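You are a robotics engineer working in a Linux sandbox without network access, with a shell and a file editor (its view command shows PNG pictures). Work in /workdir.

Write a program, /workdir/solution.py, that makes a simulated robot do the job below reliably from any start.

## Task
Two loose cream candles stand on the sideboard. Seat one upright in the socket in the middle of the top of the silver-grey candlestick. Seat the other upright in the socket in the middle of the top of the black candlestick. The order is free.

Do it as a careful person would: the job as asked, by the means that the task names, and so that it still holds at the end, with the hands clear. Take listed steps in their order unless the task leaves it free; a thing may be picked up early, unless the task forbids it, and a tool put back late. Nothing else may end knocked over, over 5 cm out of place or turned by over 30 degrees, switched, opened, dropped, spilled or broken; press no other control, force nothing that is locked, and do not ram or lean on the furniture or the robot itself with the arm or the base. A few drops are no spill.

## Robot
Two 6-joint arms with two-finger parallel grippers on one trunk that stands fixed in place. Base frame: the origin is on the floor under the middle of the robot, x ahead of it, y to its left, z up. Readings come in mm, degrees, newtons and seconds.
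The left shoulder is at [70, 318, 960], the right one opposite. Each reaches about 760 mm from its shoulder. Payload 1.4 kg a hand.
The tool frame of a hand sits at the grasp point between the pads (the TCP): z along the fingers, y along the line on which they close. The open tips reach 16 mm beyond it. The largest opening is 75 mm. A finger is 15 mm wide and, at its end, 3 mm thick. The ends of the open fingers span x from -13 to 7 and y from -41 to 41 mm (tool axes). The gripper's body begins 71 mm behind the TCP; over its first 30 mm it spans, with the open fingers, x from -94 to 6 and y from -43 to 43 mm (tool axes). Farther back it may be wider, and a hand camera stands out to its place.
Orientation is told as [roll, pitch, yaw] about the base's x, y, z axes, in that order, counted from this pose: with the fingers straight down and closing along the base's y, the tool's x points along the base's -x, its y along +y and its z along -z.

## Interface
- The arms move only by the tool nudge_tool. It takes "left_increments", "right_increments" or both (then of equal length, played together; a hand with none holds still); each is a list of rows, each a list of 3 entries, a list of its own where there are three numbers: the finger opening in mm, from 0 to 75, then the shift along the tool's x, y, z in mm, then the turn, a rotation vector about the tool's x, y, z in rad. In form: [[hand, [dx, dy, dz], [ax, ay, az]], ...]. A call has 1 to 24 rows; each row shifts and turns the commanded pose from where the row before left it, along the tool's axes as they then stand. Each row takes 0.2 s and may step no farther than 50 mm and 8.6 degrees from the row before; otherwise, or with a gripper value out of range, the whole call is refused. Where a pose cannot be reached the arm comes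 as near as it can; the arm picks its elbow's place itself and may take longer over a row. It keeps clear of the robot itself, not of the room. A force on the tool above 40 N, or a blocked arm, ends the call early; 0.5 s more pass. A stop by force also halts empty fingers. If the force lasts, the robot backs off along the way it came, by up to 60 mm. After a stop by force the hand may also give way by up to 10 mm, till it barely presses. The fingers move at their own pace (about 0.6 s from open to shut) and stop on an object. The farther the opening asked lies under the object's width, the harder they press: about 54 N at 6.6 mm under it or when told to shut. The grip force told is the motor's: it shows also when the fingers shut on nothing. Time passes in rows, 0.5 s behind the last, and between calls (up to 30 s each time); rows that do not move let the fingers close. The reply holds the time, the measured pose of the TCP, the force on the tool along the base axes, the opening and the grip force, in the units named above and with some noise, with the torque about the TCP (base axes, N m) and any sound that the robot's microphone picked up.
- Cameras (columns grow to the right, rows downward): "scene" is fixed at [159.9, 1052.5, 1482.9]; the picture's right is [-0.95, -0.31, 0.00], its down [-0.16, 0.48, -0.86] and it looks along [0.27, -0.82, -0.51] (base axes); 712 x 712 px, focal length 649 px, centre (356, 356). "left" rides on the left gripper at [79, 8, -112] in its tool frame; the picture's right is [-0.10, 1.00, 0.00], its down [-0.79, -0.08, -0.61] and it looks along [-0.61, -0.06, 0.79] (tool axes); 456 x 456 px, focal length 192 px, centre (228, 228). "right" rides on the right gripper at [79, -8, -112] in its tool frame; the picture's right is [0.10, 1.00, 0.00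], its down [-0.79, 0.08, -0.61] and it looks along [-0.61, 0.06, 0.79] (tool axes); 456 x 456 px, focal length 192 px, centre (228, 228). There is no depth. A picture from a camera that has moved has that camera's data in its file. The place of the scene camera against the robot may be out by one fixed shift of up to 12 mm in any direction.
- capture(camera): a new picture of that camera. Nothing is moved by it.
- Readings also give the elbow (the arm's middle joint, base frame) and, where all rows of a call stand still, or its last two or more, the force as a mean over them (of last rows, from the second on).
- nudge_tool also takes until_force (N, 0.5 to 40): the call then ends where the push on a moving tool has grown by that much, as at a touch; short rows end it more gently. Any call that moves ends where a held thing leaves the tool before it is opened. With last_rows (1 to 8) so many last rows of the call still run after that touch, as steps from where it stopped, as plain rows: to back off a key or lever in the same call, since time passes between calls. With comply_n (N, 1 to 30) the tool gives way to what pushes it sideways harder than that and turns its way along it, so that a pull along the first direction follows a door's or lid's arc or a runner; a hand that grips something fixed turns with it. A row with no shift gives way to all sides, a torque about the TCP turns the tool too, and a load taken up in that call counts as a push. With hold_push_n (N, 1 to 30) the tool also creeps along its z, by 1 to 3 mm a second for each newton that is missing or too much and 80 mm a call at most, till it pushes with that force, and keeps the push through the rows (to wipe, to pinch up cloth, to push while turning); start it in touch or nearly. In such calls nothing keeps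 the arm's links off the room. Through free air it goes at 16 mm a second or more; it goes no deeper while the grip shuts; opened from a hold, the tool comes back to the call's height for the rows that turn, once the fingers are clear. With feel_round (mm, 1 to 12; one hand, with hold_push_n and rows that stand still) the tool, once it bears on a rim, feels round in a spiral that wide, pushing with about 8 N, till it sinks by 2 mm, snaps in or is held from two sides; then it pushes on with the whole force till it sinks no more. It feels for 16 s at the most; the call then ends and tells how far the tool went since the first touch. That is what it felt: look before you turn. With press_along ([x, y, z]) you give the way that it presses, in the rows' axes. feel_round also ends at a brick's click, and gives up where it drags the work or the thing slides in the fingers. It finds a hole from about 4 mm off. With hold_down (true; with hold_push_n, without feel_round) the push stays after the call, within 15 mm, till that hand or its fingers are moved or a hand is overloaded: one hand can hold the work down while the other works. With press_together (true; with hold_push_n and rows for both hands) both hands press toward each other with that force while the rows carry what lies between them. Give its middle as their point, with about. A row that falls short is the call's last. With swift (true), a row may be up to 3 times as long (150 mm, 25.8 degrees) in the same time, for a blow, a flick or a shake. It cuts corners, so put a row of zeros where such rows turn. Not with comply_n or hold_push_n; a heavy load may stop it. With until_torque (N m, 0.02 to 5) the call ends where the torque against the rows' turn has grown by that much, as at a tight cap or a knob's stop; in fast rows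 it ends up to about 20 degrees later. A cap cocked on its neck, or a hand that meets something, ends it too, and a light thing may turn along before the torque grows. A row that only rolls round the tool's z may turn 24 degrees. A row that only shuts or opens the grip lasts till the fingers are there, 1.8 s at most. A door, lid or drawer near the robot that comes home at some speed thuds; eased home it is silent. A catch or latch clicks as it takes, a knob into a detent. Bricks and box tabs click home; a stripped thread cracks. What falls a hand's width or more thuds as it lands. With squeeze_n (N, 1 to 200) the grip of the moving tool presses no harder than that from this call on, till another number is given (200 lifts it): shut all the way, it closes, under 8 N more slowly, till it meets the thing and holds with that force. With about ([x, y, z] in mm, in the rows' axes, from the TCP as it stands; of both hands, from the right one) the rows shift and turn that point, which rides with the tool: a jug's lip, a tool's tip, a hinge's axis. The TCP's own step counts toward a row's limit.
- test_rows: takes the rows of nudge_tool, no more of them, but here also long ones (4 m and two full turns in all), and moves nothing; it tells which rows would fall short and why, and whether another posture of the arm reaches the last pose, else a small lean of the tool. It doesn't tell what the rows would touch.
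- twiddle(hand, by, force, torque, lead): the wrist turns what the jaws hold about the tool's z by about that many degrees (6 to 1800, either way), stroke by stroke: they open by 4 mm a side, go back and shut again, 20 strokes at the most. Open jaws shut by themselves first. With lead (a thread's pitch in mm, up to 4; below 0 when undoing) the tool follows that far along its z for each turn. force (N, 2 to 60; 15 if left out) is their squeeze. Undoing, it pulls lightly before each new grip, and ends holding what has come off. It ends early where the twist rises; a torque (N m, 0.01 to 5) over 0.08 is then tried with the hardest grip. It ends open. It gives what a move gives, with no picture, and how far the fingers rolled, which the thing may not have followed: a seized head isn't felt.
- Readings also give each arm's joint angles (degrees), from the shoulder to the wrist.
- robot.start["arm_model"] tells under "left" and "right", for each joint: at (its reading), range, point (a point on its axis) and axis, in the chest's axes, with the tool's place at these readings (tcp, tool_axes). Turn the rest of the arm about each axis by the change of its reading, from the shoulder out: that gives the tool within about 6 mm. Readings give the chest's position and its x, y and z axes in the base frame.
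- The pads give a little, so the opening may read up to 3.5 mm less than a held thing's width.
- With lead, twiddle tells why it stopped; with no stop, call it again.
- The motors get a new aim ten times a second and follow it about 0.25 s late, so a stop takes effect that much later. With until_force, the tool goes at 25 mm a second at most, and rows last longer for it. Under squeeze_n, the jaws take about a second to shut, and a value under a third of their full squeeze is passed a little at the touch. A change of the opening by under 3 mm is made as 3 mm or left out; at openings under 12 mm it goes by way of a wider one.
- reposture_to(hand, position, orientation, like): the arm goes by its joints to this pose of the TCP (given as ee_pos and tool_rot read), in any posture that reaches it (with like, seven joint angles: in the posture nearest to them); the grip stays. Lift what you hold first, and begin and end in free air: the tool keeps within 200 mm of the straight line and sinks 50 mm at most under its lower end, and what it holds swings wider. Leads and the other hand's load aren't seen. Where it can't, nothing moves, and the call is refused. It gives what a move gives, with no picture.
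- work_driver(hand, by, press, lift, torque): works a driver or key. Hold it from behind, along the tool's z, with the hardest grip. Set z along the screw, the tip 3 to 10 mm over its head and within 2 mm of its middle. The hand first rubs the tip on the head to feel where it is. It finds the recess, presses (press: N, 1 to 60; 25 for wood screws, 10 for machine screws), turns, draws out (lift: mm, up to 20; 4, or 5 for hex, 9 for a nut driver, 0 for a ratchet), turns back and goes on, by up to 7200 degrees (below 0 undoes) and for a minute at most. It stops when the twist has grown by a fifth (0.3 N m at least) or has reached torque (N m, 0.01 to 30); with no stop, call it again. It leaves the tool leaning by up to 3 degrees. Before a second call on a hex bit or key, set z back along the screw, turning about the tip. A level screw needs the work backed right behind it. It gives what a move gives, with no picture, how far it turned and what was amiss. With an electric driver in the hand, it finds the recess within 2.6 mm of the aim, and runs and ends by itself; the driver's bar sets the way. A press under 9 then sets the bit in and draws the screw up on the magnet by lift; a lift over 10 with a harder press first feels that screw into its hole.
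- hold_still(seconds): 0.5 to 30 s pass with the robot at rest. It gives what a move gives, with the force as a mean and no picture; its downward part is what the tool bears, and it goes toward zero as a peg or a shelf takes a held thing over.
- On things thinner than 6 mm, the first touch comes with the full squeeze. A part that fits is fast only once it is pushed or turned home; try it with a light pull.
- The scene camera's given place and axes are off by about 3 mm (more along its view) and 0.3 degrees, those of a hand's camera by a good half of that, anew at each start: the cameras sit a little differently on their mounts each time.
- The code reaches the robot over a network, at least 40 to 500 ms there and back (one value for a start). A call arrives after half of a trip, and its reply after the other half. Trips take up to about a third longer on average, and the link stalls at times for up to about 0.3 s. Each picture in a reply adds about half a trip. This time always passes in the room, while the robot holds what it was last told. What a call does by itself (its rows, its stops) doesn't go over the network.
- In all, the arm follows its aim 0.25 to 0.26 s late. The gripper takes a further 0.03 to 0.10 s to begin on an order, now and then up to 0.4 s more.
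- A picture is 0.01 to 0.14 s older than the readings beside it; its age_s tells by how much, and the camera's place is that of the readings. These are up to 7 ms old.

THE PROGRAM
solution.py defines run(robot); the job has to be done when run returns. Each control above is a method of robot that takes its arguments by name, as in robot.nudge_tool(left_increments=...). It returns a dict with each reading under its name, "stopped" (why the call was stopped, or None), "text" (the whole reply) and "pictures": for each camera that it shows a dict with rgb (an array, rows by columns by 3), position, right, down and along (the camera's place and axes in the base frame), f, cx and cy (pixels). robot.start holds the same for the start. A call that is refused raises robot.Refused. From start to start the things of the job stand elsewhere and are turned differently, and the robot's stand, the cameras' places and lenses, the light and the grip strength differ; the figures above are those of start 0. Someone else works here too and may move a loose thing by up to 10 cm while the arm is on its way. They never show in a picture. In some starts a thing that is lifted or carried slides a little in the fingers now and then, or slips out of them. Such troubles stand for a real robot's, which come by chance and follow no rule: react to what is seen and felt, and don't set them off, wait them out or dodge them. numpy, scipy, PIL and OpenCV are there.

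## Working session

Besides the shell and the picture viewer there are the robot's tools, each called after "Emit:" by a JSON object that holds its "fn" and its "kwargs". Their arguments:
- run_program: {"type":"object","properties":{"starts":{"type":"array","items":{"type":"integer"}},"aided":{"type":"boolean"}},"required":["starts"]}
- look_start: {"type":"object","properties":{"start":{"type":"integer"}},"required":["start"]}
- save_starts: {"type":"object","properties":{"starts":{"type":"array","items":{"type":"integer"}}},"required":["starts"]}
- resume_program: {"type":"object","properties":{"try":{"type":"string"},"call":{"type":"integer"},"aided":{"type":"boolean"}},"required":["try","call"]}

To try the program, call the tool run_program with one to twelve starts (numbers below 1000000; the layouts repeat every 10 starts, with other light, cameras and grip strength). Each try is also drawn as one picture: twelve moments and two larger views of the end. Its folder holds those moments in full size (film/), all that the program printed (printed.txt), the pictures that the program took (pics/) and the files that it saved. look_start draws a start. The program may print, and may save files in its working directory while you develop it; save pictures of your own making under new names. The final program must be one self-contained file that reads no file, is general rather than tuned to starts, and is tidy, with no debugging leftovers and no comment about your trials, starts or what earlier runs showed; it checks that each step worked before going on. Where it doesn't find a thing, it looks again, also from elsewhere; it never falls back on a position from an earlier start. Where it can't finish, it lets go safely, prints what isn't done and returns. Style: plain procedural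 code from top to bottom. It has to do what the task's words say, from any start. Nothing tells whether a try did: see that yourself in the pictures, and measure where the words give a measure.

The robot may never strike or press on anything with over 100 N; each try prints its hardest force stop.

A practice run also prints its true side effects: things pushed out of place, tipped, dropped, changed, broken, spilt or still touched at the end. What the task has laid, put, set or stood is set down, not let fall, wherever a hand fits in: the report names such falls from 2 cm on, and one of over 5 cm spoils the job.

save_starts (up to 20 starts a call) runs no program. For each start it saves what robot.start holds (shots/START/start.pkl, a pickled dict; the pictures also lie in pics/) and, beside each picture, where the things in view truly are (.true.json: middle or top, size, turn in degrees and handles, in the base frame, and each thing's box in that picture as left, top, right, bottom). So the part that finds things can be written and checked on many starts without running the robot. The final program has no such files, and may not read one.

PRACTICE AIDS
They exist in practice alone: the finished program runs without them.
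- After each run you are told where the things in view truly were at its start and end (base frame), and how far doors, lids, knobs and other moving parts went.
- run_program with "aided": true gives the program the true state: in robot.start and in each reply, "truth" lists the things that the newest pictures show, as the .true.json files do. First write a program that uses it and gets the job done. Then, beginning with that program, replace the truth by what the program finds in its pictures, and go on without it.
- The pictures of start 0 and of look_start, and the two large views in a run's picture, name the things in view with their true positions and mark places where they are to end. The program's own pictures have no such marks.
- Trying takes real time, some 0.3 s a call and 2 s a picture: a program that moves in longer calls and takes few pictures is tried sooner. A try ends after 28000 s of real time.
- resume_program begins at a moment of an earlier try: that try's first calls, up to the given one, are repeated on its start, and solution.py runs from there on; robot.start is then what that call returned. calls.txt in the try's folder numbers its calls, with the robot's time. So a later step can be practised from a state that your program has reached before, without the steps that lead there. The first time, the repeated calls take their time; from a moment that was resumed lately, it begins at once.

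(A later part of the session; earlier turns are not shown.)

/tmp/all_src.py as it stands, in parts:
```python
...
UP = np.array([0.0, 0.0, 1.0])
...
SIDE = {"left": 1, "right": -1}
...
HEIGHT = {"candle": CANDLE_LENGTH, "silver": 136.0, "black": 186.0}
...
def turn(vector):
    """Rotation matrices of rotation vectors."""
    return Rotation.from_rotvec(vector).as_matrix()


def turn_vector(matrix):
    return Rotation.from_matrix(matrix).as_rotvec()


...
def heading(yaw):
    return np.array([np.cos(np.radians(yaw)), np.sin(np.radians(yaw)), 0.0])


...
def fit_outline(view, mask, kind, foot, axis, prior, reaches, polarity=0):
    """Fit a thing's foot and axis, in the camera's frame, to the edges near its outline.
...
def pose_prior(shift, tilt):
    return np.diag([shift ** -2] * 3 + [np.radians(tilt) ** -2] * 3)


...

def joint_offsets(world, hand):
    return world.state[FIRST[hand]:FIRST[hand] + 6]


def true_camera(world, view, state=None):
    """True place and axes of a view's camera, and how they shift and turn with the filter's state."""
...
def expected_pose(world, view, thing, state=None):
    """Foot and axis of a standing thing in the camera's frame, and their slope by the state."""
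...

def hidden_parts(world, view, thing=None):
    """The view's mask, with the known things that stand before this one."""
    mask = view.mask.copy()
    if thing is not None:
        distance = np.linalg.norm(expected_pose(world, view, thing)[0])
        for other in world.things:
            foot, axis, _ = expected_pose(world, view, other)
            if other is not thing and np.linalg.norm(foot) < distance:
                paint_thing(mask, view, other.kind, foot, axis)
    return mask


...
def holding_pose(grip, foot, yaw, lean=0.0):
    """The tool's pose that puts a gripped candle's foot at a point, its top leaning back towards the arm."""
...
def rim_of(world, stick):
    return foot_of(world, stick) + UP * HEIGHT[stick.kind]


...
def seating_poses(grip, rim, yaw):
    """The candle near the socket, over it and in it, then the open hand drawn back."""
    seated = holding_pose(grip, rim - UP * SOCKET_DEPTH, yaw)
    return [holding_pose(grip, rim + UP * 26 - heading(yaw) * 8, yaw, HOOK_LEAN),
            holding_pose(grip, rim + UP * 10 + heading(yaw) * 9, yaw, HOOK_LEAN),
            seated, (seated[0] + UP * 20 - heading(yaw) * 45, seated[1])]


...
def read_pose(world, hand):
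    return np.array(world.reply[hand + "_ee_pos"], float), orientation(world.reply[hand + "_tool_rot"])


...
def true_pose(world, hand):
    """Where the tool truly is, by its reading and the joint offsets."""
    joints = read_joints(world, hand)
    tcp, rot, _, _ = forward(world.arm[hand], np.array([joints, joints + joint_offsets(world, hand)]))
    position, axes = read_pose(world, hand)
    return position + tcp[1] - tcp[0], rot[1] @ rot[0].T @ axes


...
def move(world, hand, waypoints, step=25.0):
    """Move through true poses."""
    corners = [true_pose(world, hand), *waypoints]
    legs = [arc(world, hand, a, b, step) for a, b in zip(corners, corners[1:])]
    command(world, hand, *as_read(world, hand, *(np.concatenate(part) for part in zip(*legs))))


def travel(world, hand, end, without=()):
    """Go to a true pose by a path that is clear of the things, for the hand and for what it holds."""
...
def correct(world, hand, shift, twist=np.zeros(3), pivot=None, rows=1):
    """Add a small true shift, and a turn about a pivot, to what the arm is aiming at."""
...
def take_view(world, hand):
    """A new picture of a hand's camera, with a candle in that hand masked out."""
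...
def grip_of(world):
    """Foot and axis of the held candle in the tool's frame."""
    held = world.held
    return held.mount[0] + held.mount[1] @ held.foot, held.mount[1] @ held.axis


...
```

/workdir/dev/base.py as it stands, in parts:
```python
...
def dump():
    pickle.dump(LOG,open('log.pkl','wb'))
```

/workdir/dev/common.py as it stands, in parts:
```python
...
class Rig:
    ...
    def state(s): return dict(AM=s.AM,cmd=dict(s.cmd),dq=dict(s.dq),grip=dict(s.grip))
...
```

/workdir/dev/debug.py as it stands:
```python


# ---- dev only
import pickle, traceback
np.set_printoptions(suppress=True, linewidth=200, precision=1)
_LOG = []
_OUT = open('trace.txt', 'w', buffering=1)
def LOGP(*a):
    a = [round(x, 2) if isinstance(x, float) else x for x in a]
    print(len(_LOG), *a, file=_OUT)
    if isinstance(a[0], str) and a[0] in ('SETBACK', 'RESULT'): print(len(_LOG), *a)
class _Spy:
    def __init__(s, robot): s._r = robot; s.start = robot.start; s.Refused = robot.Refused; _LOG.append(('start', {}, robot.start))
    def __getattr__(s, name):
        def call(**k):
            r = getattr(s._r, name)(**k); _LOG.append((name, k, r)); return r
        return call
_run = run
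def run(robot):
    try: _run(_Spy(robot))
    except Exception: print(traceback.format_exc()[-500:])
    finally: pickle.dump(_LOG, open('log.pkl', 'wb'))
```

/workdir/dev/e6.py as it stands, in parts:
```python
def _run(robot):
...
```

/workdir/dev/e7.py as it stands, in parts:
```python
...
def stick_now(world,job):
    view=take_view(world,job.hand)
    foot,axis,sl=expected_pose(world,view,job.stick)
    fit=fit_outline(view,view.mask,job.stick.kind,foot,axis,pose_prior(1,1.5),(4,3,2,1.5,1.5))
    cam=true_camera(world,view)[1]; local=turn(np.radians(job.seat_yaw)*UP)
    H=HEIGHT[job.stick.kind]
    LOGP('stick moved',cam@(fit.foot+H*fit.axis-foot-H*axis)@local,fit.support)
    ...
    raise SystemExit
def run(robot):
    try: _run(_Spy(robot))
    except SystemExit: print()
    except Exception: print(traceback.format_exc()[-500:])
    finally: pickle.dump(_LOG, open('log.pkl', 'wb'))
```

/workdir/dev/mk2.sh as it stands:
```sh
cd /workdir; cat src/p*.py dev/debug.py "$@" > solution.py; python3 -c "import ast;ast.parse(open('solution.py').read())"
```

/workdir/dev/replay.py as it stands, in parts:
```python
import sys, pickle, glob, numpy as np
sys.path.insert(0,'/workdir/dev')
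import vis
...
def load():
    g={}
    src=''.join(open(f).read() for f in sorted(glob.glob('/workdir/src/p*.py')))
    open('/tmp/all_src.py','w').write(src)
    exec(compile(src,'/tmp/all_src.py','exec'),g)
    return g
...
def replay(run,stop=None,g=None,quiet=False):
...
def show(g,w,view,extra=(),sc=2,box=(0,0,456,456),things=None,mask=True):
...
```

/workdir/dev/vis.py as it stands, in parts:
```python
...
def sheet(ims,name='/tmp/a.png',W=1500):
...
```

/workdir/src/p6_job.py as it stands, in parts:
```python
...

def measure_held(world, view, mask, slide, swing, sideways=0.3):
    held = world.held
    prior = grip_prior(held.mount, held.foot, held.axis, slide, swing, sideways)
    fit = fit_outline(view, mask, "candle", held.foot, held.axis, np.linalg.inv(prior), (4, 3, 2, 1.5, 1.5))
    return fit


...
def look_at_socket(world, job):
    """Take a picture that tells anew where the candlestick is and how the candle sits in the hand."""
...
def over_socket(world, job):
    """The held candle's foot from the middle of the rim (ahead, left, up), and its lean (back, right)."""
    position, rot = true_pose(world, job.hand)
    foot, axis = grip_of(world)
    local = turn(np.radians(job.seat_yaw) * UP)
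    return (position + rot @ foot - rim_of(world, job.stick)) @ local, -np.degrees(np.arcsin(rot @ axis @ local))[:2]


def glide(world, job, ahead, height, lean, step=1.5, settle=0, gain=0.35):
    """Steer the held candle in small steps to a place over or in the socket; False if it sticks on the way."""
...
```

```bash
cd /workdir && cat > dev/t_bias.py <<'EOF'
import sys,pickle,glob,re,numpy as np
np.set_printoptions(suppress=True,linewidth=200,precision=1)
for d in sorted(glob.glob('/workdir/runs/%s*'%sys.argv[1])):
    log=pickle.load(open(d+'/log.pkl','rb')); E=[]
    def flush():
        if E: e=np.array(E); print(d[-7:],job,len(e),'true-est (ahead,left,up,lean)',e.mean(0),'sd',e.std(0),'first',e[0])
        E.clear()
    for l in open(d+'/trace.txt'):
        if ' JOB ' in l: flush(); yaw=float(l.split()[-2]); kind=l.split()[3]; job=l.split()[2:4]+[yaw]
        if ' look ' in l:
            i=int(l.split()[0]); v=[float(x) for x in re.findall(r'-?\d+\.\d*',l)][:5]
            tr=log[i-1][2]['truth']
            c=[t for t in tr if t['name']=='candle' and t['centre'][2]>1020 and t['centre'][1]>-550]
            s=[t for t in tr if t['name']=='candlestick' and t['size'][2]=={'black':186,'silver':136}[kind]]
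            if not c or not s: continue
            s=s[0]; c=min(c,key=lambda t:np.linalg.norm(np.subtract(t['centre'],s['centre'])[:2]))
            a=np.radians(yaw); L=np.array([[np.cos(a),-np.sin(a),0],[np.sin(a),np.cos(a),0],[0,0,1]])
            t=np.radians(c['tilt']); o=(np.array(c['centre'])-[*s['centre'][:2],880+s['size'][2]])@L-37.5*np.array([-np.sin(t),0,np.cos(t)])
            E.append(np.r_[o-v[:3],c['tilt']-v[3]])
    flush()
EOF
python3 dev/t_bias.py 010; grep -v "^[0-9]*     " runs/010_start41/trace.txt | cut -c1-150 | head -30;  sed -n 1,75p runs/010_start47/trace.txt | cut -c1-150
```

```text
start40 ['left', 'black', -29.83] 24 true-est (ahead,left,up,lean) [-1.  -0.1 -1.  -0.8] sd [0.4 0.5 0.4 0.4] first [-1.1 -1.3 -1.8 -1.7]
start41 ['right', 'black', 15.51] 24 true-est (ahead,left,up,lean) [-1.1 -0.3 -1.1  0.1] sd [0.5 0.4 0.3 0.3] first [-2.3 -0.2 -1.1 -0.3]
start42 ['left', 'black', -28.97] 24 true-est (ahead,left,up,lean) [ 1.5 -0.2 -1.5  0.5] sd [0.8 0.3 0.4 0.4] first [ 0.2 -0.5 -1.2  0.2]
start43 ['left', 'silver', -1.57] 24 true-est (ahead,left,up,lean) [-1.3  0.1 -0.9 -0.8] sd [0.5 0.4 0.3 0.3] first [-2.3  0.4 -0.4 -1.3]
start44 ['right', 'black', 29.08] 24 true-est (ahead,left,up,lean) [ 1.  -0.2 -1.   1.7] sd [0.6 0.4 0.4 0.4] first [-0.4 -0.3 -0.8  1. ]
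start45 ['left', 'silver', -26.26] 24 true-est (ahead,left,up,lean) [-0.6 -0.  -1.   1.4] sd [0.5 0.6 0.4 0.4] first [-1.2 -0.6 -1.   0.9]
start46 ['left', 'silver', -4.0] 24 true-est (ahead,left,up,lean) [-0.8  0.1 -0.7  0.4] sd [0.5 0.3 0.4 0.5] first [-0.5 -0.5 -1.  -0.1]
start47 ['left', 'silver', 7.51] 24 true-est (ahead,left,up,lean) [-2.3 -0.1 -1.1 -2.5] sd [0.5 0.4 0.4 0.3] first [-2.2  0.8 -1.3 -2.2]
21 things [('black', 8, array([ 560., -161.])), ('candle', 8, array([398.,  21.])), ('candle', 7, array([493.,  90.])), ('silver', 7, array([391., 145
21 JOB right black [397.6  21.  880.2] [32.2 -0.  27. ] 43.56 15.51 1.22
26 grasp err [-1.7 -0.4  3.4] [ 0.6 -0.4 -0.1]
28 grasp err [ 0.1 -0.6  0. ] [-0.  -0.1 -0.3]
32 lifted [33.4 -0.2 26.8] [-0.8  0.  -0.6] [ 0.1  0.  -0.5] 1.0
35 look True [ 9.4  2.  27.9] [15.3 -0.1] loose fit [-0.6 -0.1 -0.3] [-0.3  0.  -0.1] 1.0
39 look True [ 9.9  0.1 11.6] [14.6 -0. ] loose fit [-0.5 -0.  -0.3] [-0.3 -0.1 -0.1] 1.0
43 look True [ 9.8 -0.1  2.3] [14.5  0. ] loose fit [-2.4 -0.1 -0.7] [ 3.1 -0.2  0.7] 1.0
53 stick moved [ 0.7 -0.2 -0.5] 0.94
56 stick moved [ 0.9 -0.  -0.8] 0.95
56 RES A black False [-1.9  0.1  3.1]
60 look True [10.6 -0.6 18.1] [22.7 -0.2] loose fit [-0.5  0.1 -0.3] [-0.4 -0.1 -0.2] 1.0
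62 look True [ 9.2 -1.7 14.4] [23.9 -0.3] loose fit [-0.4  0.1 -0.3] [-0.5 -0.3 -0.2] 1.0
66 look True [ 8.7 -0.8  8. ] [24.4  0.1] loose fit [-0.2  0.1 -0.2] [-0.7 -0.2 -0.3] 1.0
76 stick moved [1.3 0.1 0.1] 0.98
92 stick moved [ 0.3 -0.7 -0.9] 0.94
92 RES B black True [ -0.1  -0.9 -16.3]
99 look True [ 3.9  2.1 20.4] [11.1  0.2] loose fit [-0.8  0.1 -0.3] [-0.2 -0.1 -0. ] 0.99
102 look True [ 2.4  0.5 13.8] [11.9  0.2] loose fit [-0.6  0.1 -0.3] [-0.5 -0.1 -0.1] 0.99
106 look True [ 1.4 -0.3  6.5] [12.   0.1] loose fit [-0.3  0.2 -0.1] [-0.  -0.1 -0. ] 0.98
112 stick moved [ 0.4  0.3 -0.2] 0.96
117 stick moved [ 0.6  1.1 -1.1] 0.94
117 RES C black False [-2.6  0.5  2.4]
121 look True [ 7.5 -0.4 18.7] [13.7  0. ] loose fit [-0.6  0.1 -0.3] [-0.5 -0.1 -0.1] 1.0
123 look True [ 7.  -1.  13.9] [15.2 -0. ] loose fit [-0.5  0.2 -0.2] [-0.7 -0.3 -0.2] 1.0
127 look True [ 4.7 -0.9  6.7] [15.1  0. ] loose fit [-0.5  0.1 -0.2] [-0.  -0.2 -0. ] 0.98
134 stick moved [ 0.9  0.  -0.8] 0.95
140 stick moved [-0.2  0.2 -0.3] 0.91
142 stick moved [-4.4 -0.1 -0.3] 0.94
142 RES D black False [-5.9 -0.8  1.8]
21 things [('black', 8, array([625., -45.])), ('candle', 8, array([611., 287.])), ('silver', 7, array([657., 378.])), ('candle', 6, array([538.,  24.]
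21 JOB left silver [611.  287.4 881.7] [34.4 -0.  24.1] -1.28 7.51 0.79
26 grasp err [ 0.2 -0.9  5.7] [-0.2 -0.5  0.2]
28 grasp err [ 0.1 -0.4  0.6] [-0.   0.3  0.1]
32 lifted [36.  -0.5 25.1] [-0.8  0.  -0.6] [ 0.1 -0.  -0.2] 0.96
35 look True [ 8.9 -6.6 27.8] [15.2 -0.3] loose fit [ 0.1  0.1 -0.3] [-0.5 -0.3 -0.1] 0.97
36     [ 8.9 24.4 15.1] [0.5 0.3 4.2 0.2] -5.18
37     [ 8.9 20.9 15.1] [ 0.1  0.4  2.9 -0.1] -5.35
38     [ 9.  17.5 15. ] [ 0.7  0.4  1.1 -0.1] -4.58
39     [ 9. 14. 15.] [ 0.6  1.   0.7 -0. ] -4.5
40 look True [ 9.5  1.  14.3] [14.9 -0.1] loose fit [-0.1  0.2 -0.3] [-0.3 -0.3 -0.1] 0.97
41     [ 8.7 11.7 15. ] [ 0.6  1.4 -0.9 -0.2] -3.38
42     [ 8.3  9.3 15. ] [ 0.8  1.4 -1.4 -0.3] -2.62
43     [ 8.  7. 15.] [ 0.8  1.4 -1.7 -0.3] -1.9
44 look True [9.1 1.5 4.9] [14.7 -0.1] loose fit [-0.1  0.2 -0.2] [ 0.2 -0.4  0.1] 0.97
45     [ 7.2  5.8 15. ] [ 1.4  0.9 -4.3 -0.6] 0.91
46     [ 6.5  4.7 15. ] [ 4.1  0.7 -2.9  0.5] 1.06
47     [ 5.8  3.5 15. ] [ 3.8  0.6 -1.9  0.7] 1.06
48     [ 5.   2.3 15. ] [ 3.3  0.  -0.9  0.6] 0.74
49     [ 3.7  2.  15. ] [ 2.6 -0.1 -0.8  0.2] 0.83
50     [ 2.4  1.7 15. ] [ 1.6 -0.2 -1.5  0.1] 1.76
51     [ 1.1  1.4 15. ] [ 1.2 -0.6 -1.5 -0.1] 2.24
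52     [-0.2  1.1 15. ] [ 0.3 -0.4 -0.8  0. ] 2.02
53     [-1.5  0.8 15. ] [-0.1 -0.3 -0.2  0. ] 1.67
54 stick moved [-3.7 -1.3  1.3] 0.95
55     [-1.2 -0.4 14.3] [-1.6 -0.2 -0.1  0.2] 1.69
56     [-0.8 -1.6 13.7] [-4.1 -0.1  3.2  0.2] -1.43
57     [-0.5 -2.8 13. ] [-3.4  0.1  5.9  0.3] -5.15
58 stick moved [-5.4  0.   0.8] 0.94
58 RES A silver False [-3.9  0.1  3.1]
59     [-2.   7.6 13.3] [-1.7  0.2 -4.1 -0.8] -1.06
60     [ 0.  12.  13.3] [-1.4  1.2 -0.1 -0.6] -3.58
62 look True [10.   1.2 17.6] [22.8  0.1] loose fit [ 0.   0.1 -0.2] [-0.3 -0.3 -0.1] 0.97
63     [ 9. 14. 24.] [-0.2  0.2 -2.2 -0. ] 10.02
64 look True [ 9.1  1.1 11.9] [23.9  0.1] loose fit [ 0.1  0.1 -0.2] [-0.4 -0.3 -0.2] 0.97
65     [ 8.7 12.  24. ] [ 0.1  0.6 -0.6  0. ] 9.24
66     [ 8.3 10.  24. ] [-0.4  0.6 -0.3  0.1] 9.14
67     [ 8.  8. 24.] [0.1 0.7 1.8 0.1] 7.15
68 look True [8.4 1.2 9.7] [24.2  0.1] loose fit [ 0.2  0.1 -0.2] [-0.4 -0.3 -0.2] 0.97
69     [ 7.2  6.8 24. ] [1.1 1.  2.8 0.2] 5.48
70     [ 6.5  5.5 24. ] [ 0.6  1.  -0.6 -0.1] 7.84
71     [ 5.8  4.2 24. ] [ 0.4  0.3 -1.5 -0.2] 8.86
72     [ 5.  3. 24.] [ 0.3  0.7 -1.4 -0.2] 9.19
73     [ 3.7  2.8 24. ] [ 0.2  0.2  0.5 -0.1] 7.76
74     [ 2.4  2.5 24. ] [ 0.4 -0.5  0.1  0.1] 7.99
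75     [ 1.1  2.3 24. ] [ 1.1 -0.1  1.6  0.4] 6.49
76     [-0.2  2.  24. ] [1.6 0.1 2.4 0.7] 5.18
77     [-1.5  1.8 24. ] [1.9 0.1 2.8 0.9] 4.02
78 stick moved [ 0.1 -0.4  0.1] 0.94
79     [-1.4  1.1 22. ] [-1.4 -0.4  2.3  0.8] 3.71
80     [-1.2  0.4 20. ] [-3.5 -0.2  6.   0.5] -0.56
81     [-1.1 -0.3 18. ] [-3.7 -0.2  5.4  0.7] -1.77
82 stick moved [-0.1 -0.8 -0.8] 0.89
82 RES B silver False [-4.8 -0.2  5.1]
83     [-2.4  8.5 18.7] [ 0.1 -0.1 -0.3 -0.4] -1.44
84     [ 0.  12.  18.7] [-0.4 -0.4 -0.3 -0.4] -1.33
86 look True [ 0.7 -0.4 28.1] [12.3  0. ] loose fit [-0.2  0.2 -0.3] [-0.3 -0.3 -0.1] 0.97
87     [ 1.2 23.4 12.2] [-0.2  0.1  5.   0.2] -6.44
88     [ 1.7 18.7 12.1] [-0.5  0.2  2.7  0.1] -5.82
89     [ 2.2 14.  12. ] [-0.1 -0.1  1.  -0.2] -5.1
90 look True [ 2.2 -0.4 14.5] [11.7 -0. ] loose fit [-2.6  0.2 -0.1] [ 5.4 -0.5  0.8] 1.0
91     [ 1.9 11.7 12. ] [ 0.4 -0.2 -0.3 -0.3] -4.53
92     [ 1.5  9.3 12. ] [ 1.1 -0.1 -0.4 -0.4] -4.31
93     [ 1.2  7.  12. ] [ 1.1 -0.4 -6.9 -0.5] 2.27
94 look True [ 2.1 -0.4  0.1] [11.4 -0. ] loose fit [-2.5  0.2 -0.7] [ 3.  -0.3  0.5] 0.98
95     [ 1.2  5.6 12. ] [ 0.8  0.1 -5.3 -0.7] 3.04
96     [ 1.2  4.2 12. ] [ 0.9 -0.3 -6.  -0.6] 5.55
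97     [ 1.2  2.8 12. ] [ 0.9 -0.2 -4.6 -0.6] 6.21
98     [ 1.2  1.4 12. ] [ 1.1  0.1 -4.7 -0.3] 7.87
99     [ 1.2  0.  12. ] [ 1.   0.1 -3.3 -0.3] 8.08
100 stick moved [-0.2  0.3  0. ] 0.97
101     [ 0.8 -1.2 12. ] [ 1.6 -0.4 -2.3  0.3] 8.22
102     [ 0.4 -2.3 12. ] [ 1.7  0.2 -0.9  0.4] 7.64
103     [ 0.  -3.5 12. ] [ 2.  -0.3  0.8  0.4] 6.28
104     [ 0. -4. 10.] [-2.6 -0.5  8.9  1. ] -1.92
```

```bash
cd /workdir && cat > /tmp/t6.py <<'EOF'
import sys; sys.path.insert(0,'/workdir/dev')
from replay import *
def go(run):
    g=load(); exec(open('/workdir/dev/e7.py').read().split('def run(')[0],g)
    mh=g['measure_held']; ims=[]
    def spy(world,view,mask,*a):
        fit=mh(world,view,mask,*a); i=g['_mock'].i
        tr=g['_mock'].log[i-1][2].get('truth')
        pl,cam,sl=g['true_camera'](world,view)
        loose=mh(world,view,mask,3,5,1)
        c=min([t for t in tr if t['name']=='candle'],key=lambda t:np.linalg.norm(pl+cam@fit.foot-t['centre']))
        h=world.held
        s=''
        for t in world.things:
            f,ax,_=g['expected_pose'](world,view,t)
            ft=g['fit_outline'](view,g['hidden_parts'](world,view,t),t.kind,f,ax,g['pose_prior'](4,4),(3,2,1.5,1.5))
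            if ft and ft.sight>.5: s+=' | %s %s %.2f'%(t.kind,np.degrees(cam@ft.axis)[:2],ft.support)
        print(i,'true tilt',c['tilt'],'held',np.degrees(np.arcsin(cam@h.axis))[:2],'loose',np.degrees(np.arcsin(cam@loose.axis))[:2],'centre true-est',c['centre']-(pl+cam@(h.foot+37.5*h.axis)),np.degrees(g['joint_offsets'](world,view.hand)),s)
        ims.append(show(g,world,view,[('candle',h.foot,h.axis)],sc=3,box=(160,10,300,310),mask=False))
        return fit
    g['measure_held']=spy
    g,w,log=replay(run,g=g,stop=66,quiet=True)
    print([(t.kind,g['foot_of'](w,t)) for t in w.things], w.state[6:12])
    return ims
ims=go('010_start47'); go('010_start44'); go('010_start42')
vis.sheet(ims[:4],W=2000)
EOF
python3 /tmp/t6.py
```

```text
30 true tilt 0 held [-0.3  0. ] loose [-1.4  0.8] centre true-est [ 4.8  6.4 -2.6] [ 0.6 -0.  -0.4  2.4  0.4  1. ]  | silver [-0.4 -0.5] 0.89
32 true tilt 1 held [-0.9  1.4] loose [-0.   0.2] centre true-est [ 6.2  5.  -2.6] [ 0.6 -0.  -0.4  2.4  0.4  1. ]  | silver [-0.3 -0.4] 0.89
35 true tilt 13 held [-15.1  -1.6] loose [-14.3  -2.3] centre true-est [ 6.1  6.1 -1.6] [ 0.9 -0.1 -0.2  2.   0.6  1.3] 
40 true tilt 12 held [-14.8  -1.9] loose [-13.3  -2.9] centre true-est [ 6.3  5.8 -1. ] [ 0.9 -0.  -0.1  2.   0.7  1.3]  | silver [ 0.  -0.1] 0.89
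44 true tilt 12 held [-14.6  -1.8] loose [-11.8  -2.6] centre true-est [ 5.5  5.5 -0.6] [ 0.9 -0.  -0.1  2.   0.7  1.4]  | silver [-0.  -0.2] 0.92
A- 62 true tilt 20 held [-22.5  -3. ] loose [-21.8  -3.8] centre true-est [ 6.1  6.  -1.4] [ 0.8  0.  -0.2  2.   0.7  1.4]  | silver [ 0.1 -0.1] 0.90
64 true tilt 21 held [-23.7  -3.1] loose [-22.7  -4. ] centre true-est [ 5.7  5.2 -1.5] [ 0.7  0.  -0.2  2.   0.7  1.4] 
[('black', array([624.3, -46.8, 880.3])), ('silver', array([656.4, 376.5, 880.3])), ('candle', array([538.1,  22.3, 880.3]))] [-0.  -0.  -0.   0.9 -0.3 -2.1]
32 true tilt 0 held [-0.  0.] loose [0.2 0.8] centre true-est [-6.5  9.2  0. ] [-0.8  0.1  0.1  1.2  2.5 -1.8]  | candle [-1.1 -1.6] 0.97
34 true tilt 1 held [1.2 1.8] loose [0.8 0.6] centre true-est [-7.2  8.9 -1.7] [-0.8  0.1  0.1  1.2  2.5 -1.8]  | candle [-0.7 -0.4] 0.99
37 true tilt 13 held [-10.5  -5.9] loose [-10.1  -5.6] centre true-est [-3.7 11.  -2.9] [-0.5 -0.1 -0.2  1.5  2.3 -1.6]  | candle [-0.8 -1.3] 0.98 | silver [-0.6 -0.8] 0.78
41 true tilt 13 held [-10.3  -5.8] loose [-10.4  -5.8] centre true-est [-3.8 11.2 -3.2] [-0.5 -0.1 -0.2  1.6  2.3 -1.7]  | black [ 0. -0.] 0.86 | candle [-1.5 -3.3] 0.94 | silver [-0.7 -1.2] 0.82
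45 true tilt 13 held [-9.8 -5.5] loose [-7.7 -4.5] centre true-est [-3.5 11.3 -3.6] [-0.5 -0.1 -0.2  1.7  2.3 -1.7]  | candle [-1.1 -2.2] 0.89 | silver [-0.5 -0.9] 0.85
C+ [('black', array([440.5, -89.4, 882.1])), ('candle', array([449.5, 122.8, 882.1])), ('silver', array([477.1, 207.1, 882.1]))] [-0.  -0.   0.  -0.9  1.2 -0.3]
33 true tilt 0 held [0.2 0.3] loose [-0.6  0.1] centre true-est [-14.7   3.9   2.4] [ 0.3  0.3 -0.9 -2.4 -0.5 -2.9]  | black [-0.   0.3] 0.84
35 true tilt 1 held [ 1.1 -0.9] loose [ 1.7 -0.7] centre true-est [-14.8   3.8   0.9] [ 0.3  0.3 -0.9 -2.4 -0.5 -2.9]  | black [-0.4  0.7] 0.83
38 true tilt 14 held [-12.    6.7] loose [-12.5   7.4] centre true-est [-13.5   5.8  -1.1] [ 0.7  0.3 -1.1 -2.1 -0.5 -2.8] 
41 true tilt 16 held [-13.7   7.5] loose [-11.3   6.8] centre true-est [-12.7   5.5  -1.3] [ 0.8  0.3 -1.1 -2.1 -0.5 -2.9] 
45 true tilt 15 held [-13.    7.2] loose [-10.6   6.5] centre true-est [-13.3   6.   -0.9] [ 0.8  0.3 -1.1 -1.9 -0.5 -2.9] 
A- 65 true tilt 23 held [-19.6  10.9] loose [-18.3  10.9] centre true-est [-13.    6.8  -1.5] [ 0.8  0.3 -1.1 -1.9 -0.6 -3. ] 
[('black', array([468.7,  72.1, 880.4])), ('candle', array([461.6, 330.3, 880.4])), ('silver', array([567.4, 177.8, 880.4]))] [-0.   0.   0.  -2.   1.1 -1.3]
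```

View /tmp/a.png

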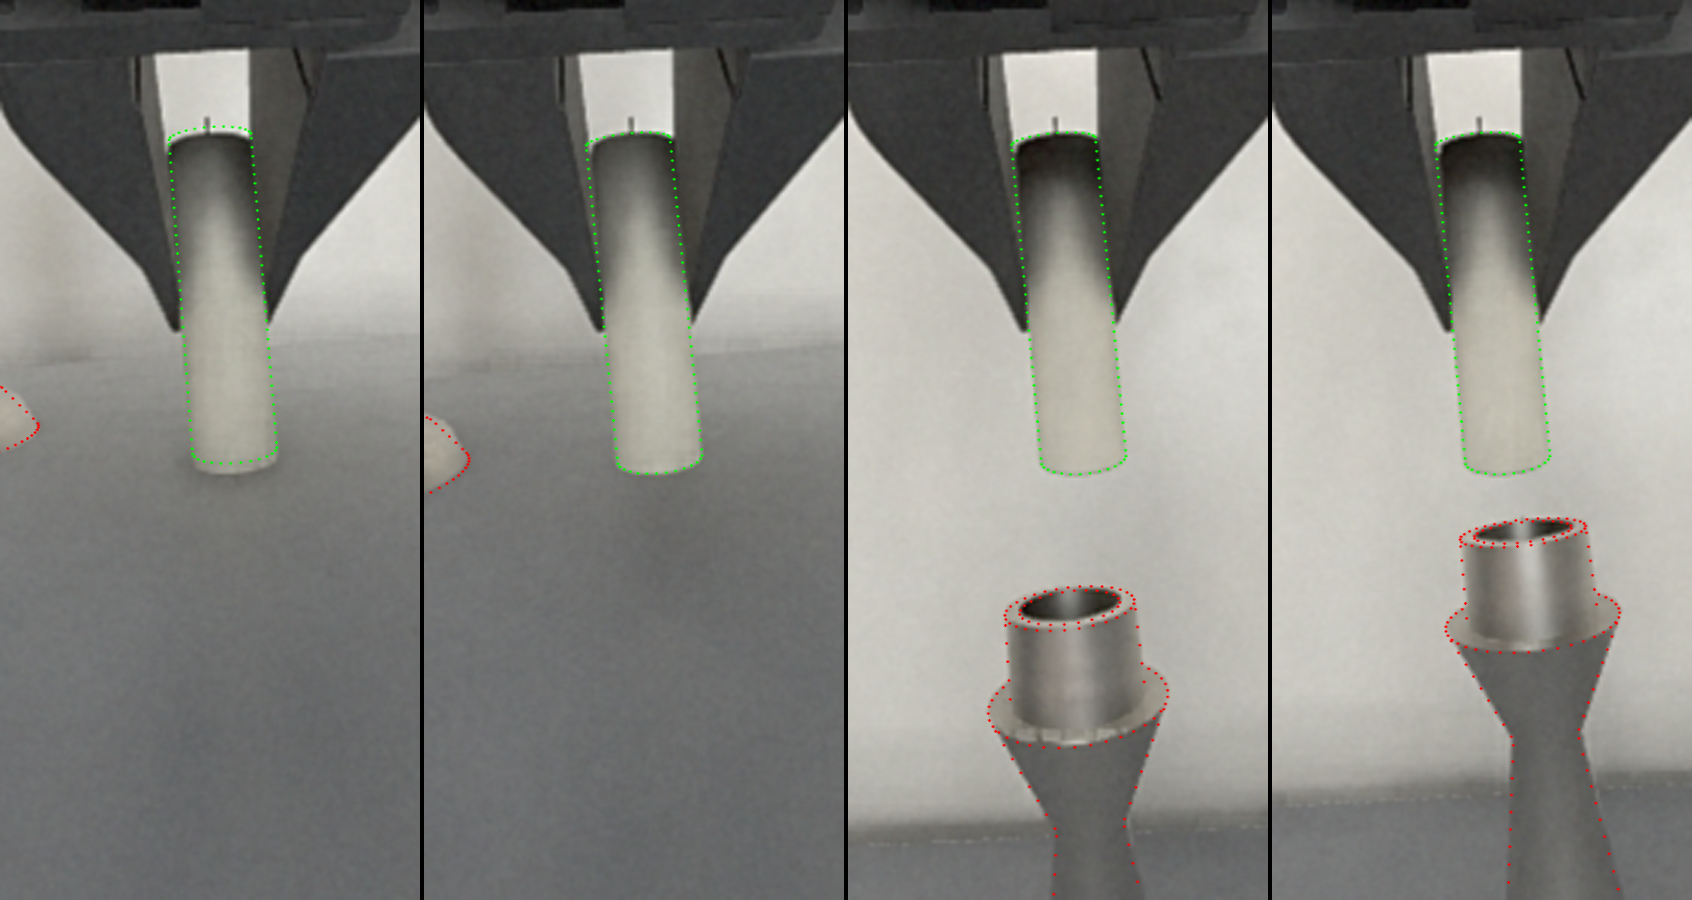

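```bash
cd /workdir && cat > dev/e7.py <<'EOF'
P1=[(30,9,20),(27.5,8.5,16),(25,8,12),None,(22.5,7,8),(20,5.5,4.5),(17.5,3,1.5),(15,0,0),(12.5,-2,-1.8),(10,-2,-3.3),(7.5,-1.2,-4.7),(5,-.5,-6.5),(2.5,0,-9),(0,0,-12)]
P2=[(35,9,20),(32.5,8.5,16),(30,8,12),None,(27.5,7,8),(25,5.5,4.5),(22.5,3,2),(20,0.5,0.5),(17.5,-2,-.7),(15,-2.5,-2),(12.5,-2,-3),(10,-1.5,-4),(7.5,-1,-5),(5,-.5,-6.5),(2.5,0,-9),(0,0,-12)]
P3=[(30,9,16),(27.5,8.5,12),(25,8,8),None,(22.5,7,4.5),(20,5.5,1.5),(17.5,3,-.5),(15,0,-2),(12.5,-2.5,-3),(10,-2.5,-4),(7.5,-1.5,-5),(5,-.5,-6.5),(2.5,0,-9),(0,0,-12)]
STRAT={'A':(P1,0),'B':(P1,1.0),'C':(P2,0.8),'D':(P3,1.0)}
def step(world,job,lean,ahead,height,yaw,gain=.4):
    job.seat_yaw=yaw
    local = turn(np.radians(job.seat_yaw) * UP)
    last=world.course
    wanted=holding_pose(grip_of(world),rim_of(world,job.stick)+local@[ahead,0,height],yaw,lean)
    now=true_pose(world,job.hand)
    before=now if last is None else holding_pose(grip_of(world),rim_of(world,job.stick)+heading(last[3])*last[1]+UP*last[2],last[3],last[0])
    correct(world,job.hand,wanted[0]-before[0]+gain*(before[0]-now[0]),turn_vector(wanted[1]@before[1].T)+gain*turn_vector(before[1]@now[1].T))
    world.course=lean,ahead,height,yaw
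    error=np.concatenate(over_socket(world,job))-[ahead,0,height,lean,0]
    LOGP('   ',np.array([lean,ahead,height]),error[:4],world.aim[job.hand][0][2] - read_pose(world, job.hand)[0][2])
    return not (height<0 and error[2]>4.5)
def stick_now(world,job):
    view=take_view(world,job.hand)
    foot,axis,sl=expected_pose(world,view,job.stick)
    fit=fit_outline(view,view.mask,job.stick.kind,foot,axis,pose_prior(1,1.5),(4,3,2,1.5,1.5))
    cam=true_camera(world,view)[1]; local=turn(np.radians(job.seat_yaw)*UP)
    H=HEIGHT[job.stick.kind]
    LOGP('stick moved',cam@(fit.foot+H*fit.axis-foot-H*axis)@local,fit.support)
def seat_candle(world,job):
    hand,stick=job.hand,job.stick
    yaw0=job.seat_yaw
    order=list('ABCD'*2); k=int(world.robot.start['left_ee_pos'][0]*10)%4; order=order[k:]+order[:k]
    travel(world,hand,seating_poses(grip_of(world),rim_of(world,stick),job.seat_yaw)[0])
    look_at_socket(world,job)
    for n,name in enumerate(order):
        path,rate=STRAT[name]
        rate*=SIDE[hand]*-1
        yaw=yaw0-rate*(len(path)+1)/2
        l0,a0,h0=path[0]
        move(world,hand,[holding_pose(grip_of(world),rim_of(world,stick)+UP*(h0+12)+heading(yaw)*a0,yaw,l0+5)],10)
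        world.course=None
        yaw+=rate; step(world,job,l0+2.5,a0,h0+5,yaw)
        ok=True
        for j,p in enumerate(path):
            if p is None:
                try: look_at_socket(world,job)
                except Setback: pass
                continue
            yaw+=rate
            ok=step(world,job,*p,yaw)
            if j==0:
                try: look_at_socket(world,job)
                except Setback: pass
            if not ok: break
        if ok: ok=step(world,job,0,0,-15.5,yaw)
        stick_now(world,job)
        LOGP('RES',name,stick.kind,ok,over_socket(world,job)[0])
        print(name+'-+'[ok],end=' ')
        job.course=np.concatenate(over_socket(world,job))
        glide(world,job,0,16,job.course[3],8)
    raise SystemExit
def run(robot):
    try: _run(_Spy(robot))
    except SystemExit: print()
    except Exception: print(traceback.format_exc()[-500:])
    finally: pickle.dump(_LOG, open('log.pkl', 'wb'))
EOF
sh dev/mk2.sh dev/e7.py
```

```text
(no output)
```

Emit:
{"fn": "run_program", "kwargs": {"starts": [41,42,45,47,49], "aided": true}}

```text
start 41: the program ran to its end; ended at 203 s after 185 calls; force stops 0; side effects: candle is still touched; picture: runs/011_start41/film.png
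truly, at the start (base frame, mm): candle middle [500.0, 86.0, 917.0], turned -108.0 degrees; candlestick middle [399.0, 141.0, 948.0], turned 63.0 degrees; candle middle [405.0, 18.0, 917.0], turned 63.0 degrees; candlestick middle [566.0, -164.0, 973.0], turned -140.0 degrees; potted orchid middle [462.0, -426.0, 1053.0], turned -90.0 degrees; sideboard top drawer middle [513.0, -250.0, 651.0], slid to 0.0 (shut 0.0, open 300.0); candlestick middle [520.0, -650.0, 938.0], turned -90.0 degrees; candle middle [520.0, -650.0, 1017.0], turned -90.0 degrees
truly, at the end (base frame, mm): candle middle [500.0, 86.0, 917.0], turned -108.0 degrees; candlestick middle [399.0, 141.0, 948.0], turned 63.0 degrees; candle middle [562.0, -164.0, 1117.0], turned 43.0 degrees; candlestick middle [566.0, -164.0, 973.0], turned -140.0 degrees; potted orchid middle [462.0, -426.0, 1053.0], turned -90.0 degrees
truly, parts that move: sideboard top drawer slides from 0 (shut) to 300 (open) mm: 0 at the start, 0 to 0 on the way, 0 at the end
A- B- C- D+ A- B- C+ D+

start 42: the program ran to its end; ended at 286 s after 208 calls; force stops 0; side effects: candle is still touched; picture: runs/011_start42/film.png
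truly, at the start (base frame, mm): candle middle [443.0, 335.0, 917.0], turned 113.0 degrees; candlestick middle [552.0, 185.0, 948.0], turned -166.0 degrees; candle middle [458.0, 177.0, 917.0], turned -99.0 degrees; candlestick middle [455.0, 79.0, 973.0], turned 100.0 degrees; potted orchid middle [561.0, -295.0, 1053.0], turned -90.0 degrees; sideboard top drawer middle [513.0, -200.0, 651.0], slid to 0.0 (shut 0.0, open 300.0); round ornament middle [550.0, 750.0, 965.0], turned -90.0 degrees; candlestick middle [520.0, -600.0, 938.0], turned -90.0 degrees; candle middle [520.0, -600.0, 1017.0], turned -90.0 degrees
truly, at the end (base frame, mm): candle middle [443.0, 335.0, 917.0], turned 113.0 degrees; candlestick middle [552.0, 185.0, 948.0], turned -166.0 degrees; candle middle [453.0, 82.0, 1107.0], turned -112.0 degrees; candlestick middle [455.0, 79.0, 973.0], turned 100.0 degrees; potted orchid middle [561.0, -295.0, 1053.0], turned -90.0 degrees; candle middle [520.0, -600.0, 1017.0], turned -90.0 degrees
truly, parts that move: sideboard top drawer slides from 0 (shut) to 300 (open) mm: 0 at the start, 0 to 0 on the way, 0 at the end
A- B+ C+ D+ A- B+ C+ D-

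start 45: the program ran to its end; ended at 184 s after 169 calls; force stops 0; side effects: candle is still touched; picture: runs/011_start45/film.png
truly, at the start (base frame, mm): candle middle [414.0, 108.0, 917.0], turned -14.0 degrees; candlestick middle [617.0, 29.0, 948.0], turned 177.0 degrees; candle middle [355.0, -163.0, 917.0], turned 145.0 degrees; candlestick middle [536.0, -126.0, 973.0], turned -124.0 degrees; potted orchid middle [511.0, -514.0, 1053.0], turned -90.0 degrees; candle middle [470.0, -700.0, 1017.0], turned -90.0 degrees; candlestick middle [470.0, -700.0, 938.0], turned -90.0 degrees; round ornament middle [500.0, 650.0, 965.0], turned -90.0 degrees
truly, at the end (base frame, mm): candle middle [607.0, 34.0, 1065.0], turned -8.0 degrees; candlestick middle [616.0, 29.0, 948.0], turned 177.0 degrees; candle middle [355.0, -163.0, 917.0], turned 145.0 degrees; candlestick middle [536.0, -126.0, 973.0], turned -124.0 degrees; potted orchid middle [511.0, -514.0, 1053.0], turned -90.0 degrees
C- D+ A- B- C- D+ A- B-

start 47: the program ran to its end; ended at 206 s after 154 calls; force stops 0; side effects: candle is still touched; picture: runs/011_start47/film.png
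truly, at the start (base frame, mm): candle middle [619.0, 291.0, 917.0], turned -53.0 degrees; candlestick middle [664.0, 382.0, 948.0], turned -39.0 degrees; candle middle [549.0, 28.0, 917.0], turned 89.0 degrees; candlestick middle [635.0, -39.0, 973.0], turned -72.0 degrees; potted orchid middle [611.0, -333.0, 1053.0], turned -90.0 degrees; sideboard top drawer middle [563.0, -300.0, 651.0], slid to 0.0 (shut 0.0, open 300.0)
truly, at the end (base frame, mm): candle middle [653.0, 380.0, 1062.0], turned -51.0 degrees; candlestick middle [664.0, 382.0, 948.0], turned -39.0 degrees; candle middle [549.0, 28.0, 917.0], turned 89.0 degrees; candlestick middle [635.0, -39.0, 973.0], turned -72.0 degrees; round ornament middle [600.0, 650.0, 965.0], turned -90.0 degrees; potted orchid middle [611.0, -333.0, 1053.0], turned -90.0 degrees
truly, parts that move: sideboard top drawer slides from 0 (shut) to 300 (open) mm: 0 at the start, 0 to 0 on the way, 0 at the end
A- B- C- D- A- B- C- D-

start 49: the program ran to its end; ended at 243 s after 221 calls; force stops 0; side effects: candle is still touched; picture: runs/011_start49/film.png
truly, at the start (base frame, mm): candle middle [504.0, 58.0, 917.0], turned 168.0 degrees; candlestick middle [533.0, 288.0, 948.0], turned -42.0 degrees; candle middle [464.0, -31.0, 917.0], turned -161.0 degrees; candlestick middle [545.0, -40.0, 973.0], turned 45.0 degrees; potted orchid middle [513.0, -426.0, 1053.0], turned -90.0 degrees; sideboard top drawer middle [513.0, -250.0, 651.0], slid to 0.0 (shut 0.0, open 300.0); candlestick middle [520.0, -650.0, 938.0], turned -90.0 degrees; candle middle [520.0, -650.0, 1017.0], turned -90.0 degrees
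truly, at the end (base frame, mm): candle middle [530.0, 289.0, 1068.0], turned -166.0 degrees; candlestick middle [531.0, 289.0, 948.0], turned -41.0 degrees; candle middle [464.0, -31.0, 917.0], turned -161.0 degrees; candlestick middle [545.0, -40.0, 973.0], turned 45.0 degrees; potted orchid middle [513.0, -426.0, 1053.0], turned -90.0 degrees; round ornament middle [550.0, 700.0, 965.0], turned -90.0 degrees; candle middle [520.0, -650.0, 1017.0], turned -90.0 degrees
truly, parts that move: sideboard top drawer slides from 0 (shut) to 300 (open) mm: 0 at the start, 0 to 0 on the way, 0 at the end
C+ D+ A+ B+ C+ D+ A+ B+
```

```bash
cd /workdir; python3 dev/t_bias.py 011; sed -n 6,62p runs/011_start47/trace.txt | cut -c1-130; echo; sed -n 6,58p runs/011_start45/trace.txt | cut -c1-130
```

```text
start41 ['right', 'black', 15.39] 17 true-est (ahead,left,up,lean) [-1.2  0.3 -1.5 -0.1] sd [0.5 1.3 0.3 0.4] first [-0.3 -0.9 -1.3 -0.1]
start42 ['left', 'black', -28.9] 17 true-est (ahead,left,up,lean) [ 0.8 -1.  -1.2  0.4] sd [0.5 0.6 0.4 0.4] first [ 0.4 -1.6 -1.7  0.1]
start45 ['left', 'silver', -26.37] 17 true-est (ahead,left,up,lean) [-0.6 -0.8 -1.4  0.5] sd [0.5 1.  0.4 0.2] first [-0.1  0.1 -1.4  0.9]
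start47 ['left', 'silver', 7.52] 17 true-est (ahead,left,up,lean) [-3.2 -0.9 -1.6 -4.2] sd [0.4 0.9 0.3 0.3] first [-3.  -0.  -1.3 -3.5]
start49 ['left', 'silver', -1.99] 17 true-est (ahead,left,up,lean) [-1.4 -0.9 -1.1 -1.3] sd [0.4 0.9 0.3 0.3] first [-1.7  0.6 -0.9 -1.1]
34 look True [-8.4 -5.7 14.4] [13.5 -0.2] loose fit [-0.8  0.1 -0.5] [ 0.8 -0.2  0.2] 0.97
36     [32.5  9.  25. ] [-2.2  0.1 -6.4 -0.3] 14.66
37     [30  9 20] [-1.2  0.3  3.4  1. ] 7.96
38 look True [ 7.9  0.2 24. ] [31.1  0. ] loose fit [-0.2  0.2 -0.4] [ 0.3 -0.3  0.2] 0.97
39     [27.5  8.5 16. ] [-1.7  1.5 12.1  1.2] -1.47
40     [25  8 12] [-1.9  1.7  7.8  0.9] -1.74
41 look True [ 6.8  2.4 20.6] [26.1  0.4] loose fit [-0.3  0.2 -0.4] [ 0.5 -0.3  0.3] 0.96
42     [22.5  7.   8. ] [-1.5  2.2  5.2  0.7] -1.65
43     [20.   5.5  4.5] [-0.9  2.1  3.   0.3] -1.36
44     [17.5  3.   1.5] [-0.2  0.8  2.4  0.2] -1.83
45     [15  0  0] [0.7 0.6 3.5 0.4] -3.76
46     [12.5 -2.  -1.8] [1.1 0.8 4.7 0.5] -6.2
47 stick moved [ 0.8 -0.8  0.4] 0.97
47 RES A silver False [-0.9  0.8  2.9]
48     [-0.4  9.5 13. ] [-1.4 -0.  -4.2 -0.6] -2.06
49     [ 0. 16. 13.] [-1.3  0.3 -2.2 -0.6] -2.59
51     [32.5  9.  25. ] [-1.7 -0.9 -4.1  0.1] 14.04
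52     [30  9 20] [-1.5 -0.8  3.5  0.4] 8.29
53 look True [ 6.8 -0.9 22.9] [30.3  0.2] loose fit [-0.3  0.2 -0.4] [ 1.2 -0.3  0.7] 0.99
54     [27.5  8.5 16. ] [-2.9  0.2  7.3  0.9] 3.08
55     [25  8 12] [-2.5 -0.  10.   0.8] -2.3
56 look None [ 5.4 -0.2 21.5] [25.9 -0. ] loose fit [-0.3  0.2 -0.4] [ 1.3 -0.3  0.6] 0.99
57     [22.5  7.   8. ] [-2.9  0.3  5.7  0.4] -2.16
58     [20.   5.5  4.5] [-0.9 -0.8  4.1  0.5] -2.58
59     [17.5  3.   1.5] [-1.5 -0.3  2.2  0.3] -2.16
60     [15  0  0] [ 0.1 -0.2  2.5  0.2] -3.19
61     [12.5 -2.  -1.8] [ 0.7 -0.   3.7  0.5] -5.23
62     [10.  -2.  -3.3] [0.5 0.3 4.7 0.5] -7.48
63 stick moved [-0.1  0.6 -0. ] 0.96
63 RES B silver False [-1.5  0.3  1.4]
64     [-0.7  8.7 10.5] [-2.1  0.2 -5.2 -0.9] -2.28
65     [ 0.  16.  10.5] [-1.5 -0.  -3.4 -0.5] -2.26
67     [37.5  9.  25. ] [-0.9  0.1 -3.8  0.2] 8.23
68     [35  9 20] [-2.2 -1.  -5.1 -0.2] 11.01
69 look True [ 6.9 -0.7 15.6] [34.8  0.6] loose fit [-0.3  0.2 -0.5] [ 1.5 -0.3  1. ] 0.99
70     [32.5  8.5 16. ] [-1.5 -0.7 -1.9 -0.3] 10.3
71     [30  8 12] [-1.9 -1.1  2.7  0.1] 6.67
72 look True [ 6.1 -1.6 14.7] [30.3  0.2] loose fit [-0.6  0.1 -0.6] [ 1.9 -0.3  1.1] 0.99
73     [27.5  7.   8. ] [-2.  -0.1  6.4  0.8] 2.19
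74     [25.   5.5  4.5] [-1.3  0.   9.5  1. ] -3.2
75     [22.5  3.   2. ] [-1.5 -1.   4.   0.4] -1.41
76     [20.   0.5  0.5] [-0.8 -0.   3.4  0.2] -2.27
77     [17.5 -2.  -0.7] [-0.7  0.3  3.9  0.4] -3.99
78     [15.  -2.5 -2. ] [1.  0.  4.5 0.6] -5.96
79 stick moved [ 0.3 -0.   0.1] 0.94
79 RES C silver False [-1.5  0.   2.5]
80     [-0.8  9.3 15.6] [-1.4  0.4 -3.7 -0.5] -2.3
81     [ 0.  16.  15.6] [-0.8 -0.5 -2.1 -0.4] -2.57
83     [32.5  9.  21. ] [-2.8  0.9 -6.4 -0.5] 14.45
84     [30  9 16] [-1.6 -0.8  4.8  0.7] 6.28
85 look True [ 7.2 -0.5 20.9] [30.8  0.5] loose fit [-0.2  0.1 -0.4] [ 1.2 -0.2  0.7] 0.99
86     [27.5  8.5 12. ] [-2.  -0.8  9.7  1. ] -0.2
87     [25  8  8] [-2.3  0.1  8.3  1. ] -2.46
88 look True [ 6.  -0.2 16.9] [26.  -0.1] loose fit [-0.2  0.1 -0.4] [ 1.3 -0.3  0.6] 0.99
89     [22.5  7.   4.5] [-0.9 -1.   4.   0.3] -1.08
90     [20.   5.5  1.5] [-1.3 -0.6  3.5  0.4] -1.94
91     [17.5  3.  -0.5] [ 0.2 -0.6  2.3  0.3] -2.08

35     [37.5  9.  25. ] [-0.5  0.1  0.1  0.6] -3.2
36     [35  9 20] [ -2.   -0.7 -10.   -0.7] 6.45
37 look True [ 7.9 -0.7 10.4] [34.4  0.3] loose fit [-0.4 -0.   0.1] [ 0.9 -0.   0.6] 1.0
38     [32.5  8.5 16. ] [  0.2  -2.1 -10.3  -0.6] 10.99
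39     [30  8 12] [ 0.8 -0.1 -8.4 -0.6] 13.16
40 look True [7.8 0.3 2.2] [29.2  0.6] loose fit [-1.1  0.  -0.5] [ 1.3 -0.   0.7] 1.0
41     [27.5  7.   8. ] [-0.1 -0.1 -5.9 -0.4] 13.3
42     [25.   5.5  4.5] [-0.   0.1 -3.  -0.1] 12.89
43     [22.5  3.   2. ] [-0.7 -0.5 -0.8 -0.1] 11.88
44     [20.   0.5  0.5] [-0.3 -0.   0.8 -0.1] 10.7
45     [17.5 -2.  -0.7] [0.5 0.3 3.1 0.6] 8.24
46     [15.  -2.5 -2. ] [-0.6 -0.4 11.6  1.1] -1.24
47 stick moved [ 0.1  1.  -0.7] 0.96
47 RES C silver False [-3.1 -0.4  9.6]
48     [ 0.  16.  16.1] [-1.6 -0.6 -0.1 -0.2] -1.17
50     [32.5  9.  21. ] [-1.5  0.5 -4.   0.1] -1.75
51     [30  9 16] [-1.8 -1.3 -5.3 -0.4] 1.02
52 look True [ 7.8 -0.6 11.9] [29.7  0.6] loose fit [ 0.7 -0.1  0.1] [-1.4  0.1 -0.8] 1.0
53     [27.5  8.5 12. ] [-1.3 -1.3 -4.5 -0.4] 3.0
54     [25  8  8] [ 0.2 -1.2  0.4  0.3] 0.14
55 look True [ 8.3 -1.9  8.7] [25.4  0. ] loose fit [-0.3 -0.  -0.2] [0.1 0.1 0.1] 1.0
56     [22.5  7.   4.5] [-0.  -0.9  1.4  0.2] -0.76
57     [20.   5.5  1.5] [-0.2 -1.2  2.3  0.2] -2.14
58     [17.5  3.  -0.5] [-0.1 -0.4  1.9  0.4] -2.57
59     [15  0 -2] [0.3 0.2 2.1 0.5] -3.43
60     [12.5 -2.5 -3. ] [1.6 0.6 3.4 0.2] -5.52
61     [10.  -2.5 -4. ] [1.4 0.4 3.9 0.9] -7.21
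62     [ 7.5 -1.5 -5. ] [1.2 0.5 3.4 0.5] -8.22
63     [ 5.  -0.5 -6.5] [0.7 0.5 1.5 0.4] -7.56
64     [ 2.5  0.  -9. ] [ 0.6  0.3 -0.3 -0.1] -6.31
65     [  0   0 -12] [-0.1  0.4 -0.  -0.1] -6.37
66     [  0.    0.  -15.5] [-0.1  0.4  2.8 -0.1] -9.16
67 stick moved [-0.1  0.5  0.7] 0.9
67 RES D silver True [ -0.1   0.4 -12.7]
68     [-0.1 -5.5 -0.1] [-1.6 -0.8 -6.3 -0.4] -2.88
69     [-0.1  1.6 -0.1] [-0.5 -0.4 -2.8 -0.2] -4.19
70     [-0.   8.8 -0.1] [-1.4  0.1 -4.1 -0.6] -1.94
71     [ 0.  16.  -0.1] [-2.7 -0.7 -4.3 -0.6] -0.24
73     [32.5  9.  25. ] [-1.3 -0.2 -5.5 -0.2] 10.95
74     [30  9 20] [-0.8 -0.2 -2.2  0.5] 10.16
75 look True [ 8.5  1.1 17.5] [30.5 -0.1] loose fit [ 0.6 -0.  -0. ] [-1.3  0.1 -0.8] 1.0
76     [27.5  8.5 16. ] [ 0.1  0.7 -0.6  0.5] 9.38
77     [25  8 12] [-0.7  0.6  0.9  0.3] 8.18
78 look True [ 7.5  1.5 12.6] [25.2  0.2] loose fit [ 0.7 -0.1 -0. ] [-1.5  0.1 -0.7] 1.0
79     [22.5  7.   8. ] [-0.6  1.2  4.7  0.3] 3.89
80     [20.   5.5  4.5] [-1.2  0.4  7.9  0.6] -1.04
81     [17.5  3.   1.5] [-1.5  0.1  5.4  0.4] -1.59
82     [15  0  0] [-0.5  0.3  3.6  0.4] -1.93
83     [12.5 -2.  -1.8] [ 1.4 -0.   5.2  0.8] -4.84
84 stick moved [ 2.  -0.5 -0.3] 0.95
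84 RES A silver False [-0.6 -0.   3.4]
85     [-0.3  9.7 13.3] [-1.7 -0.2 -4.1 -0.7] -0.85
86     [ 0.  16.  13.3] [-0.3 -0.3 -2.4 -0.5] -1.16
```

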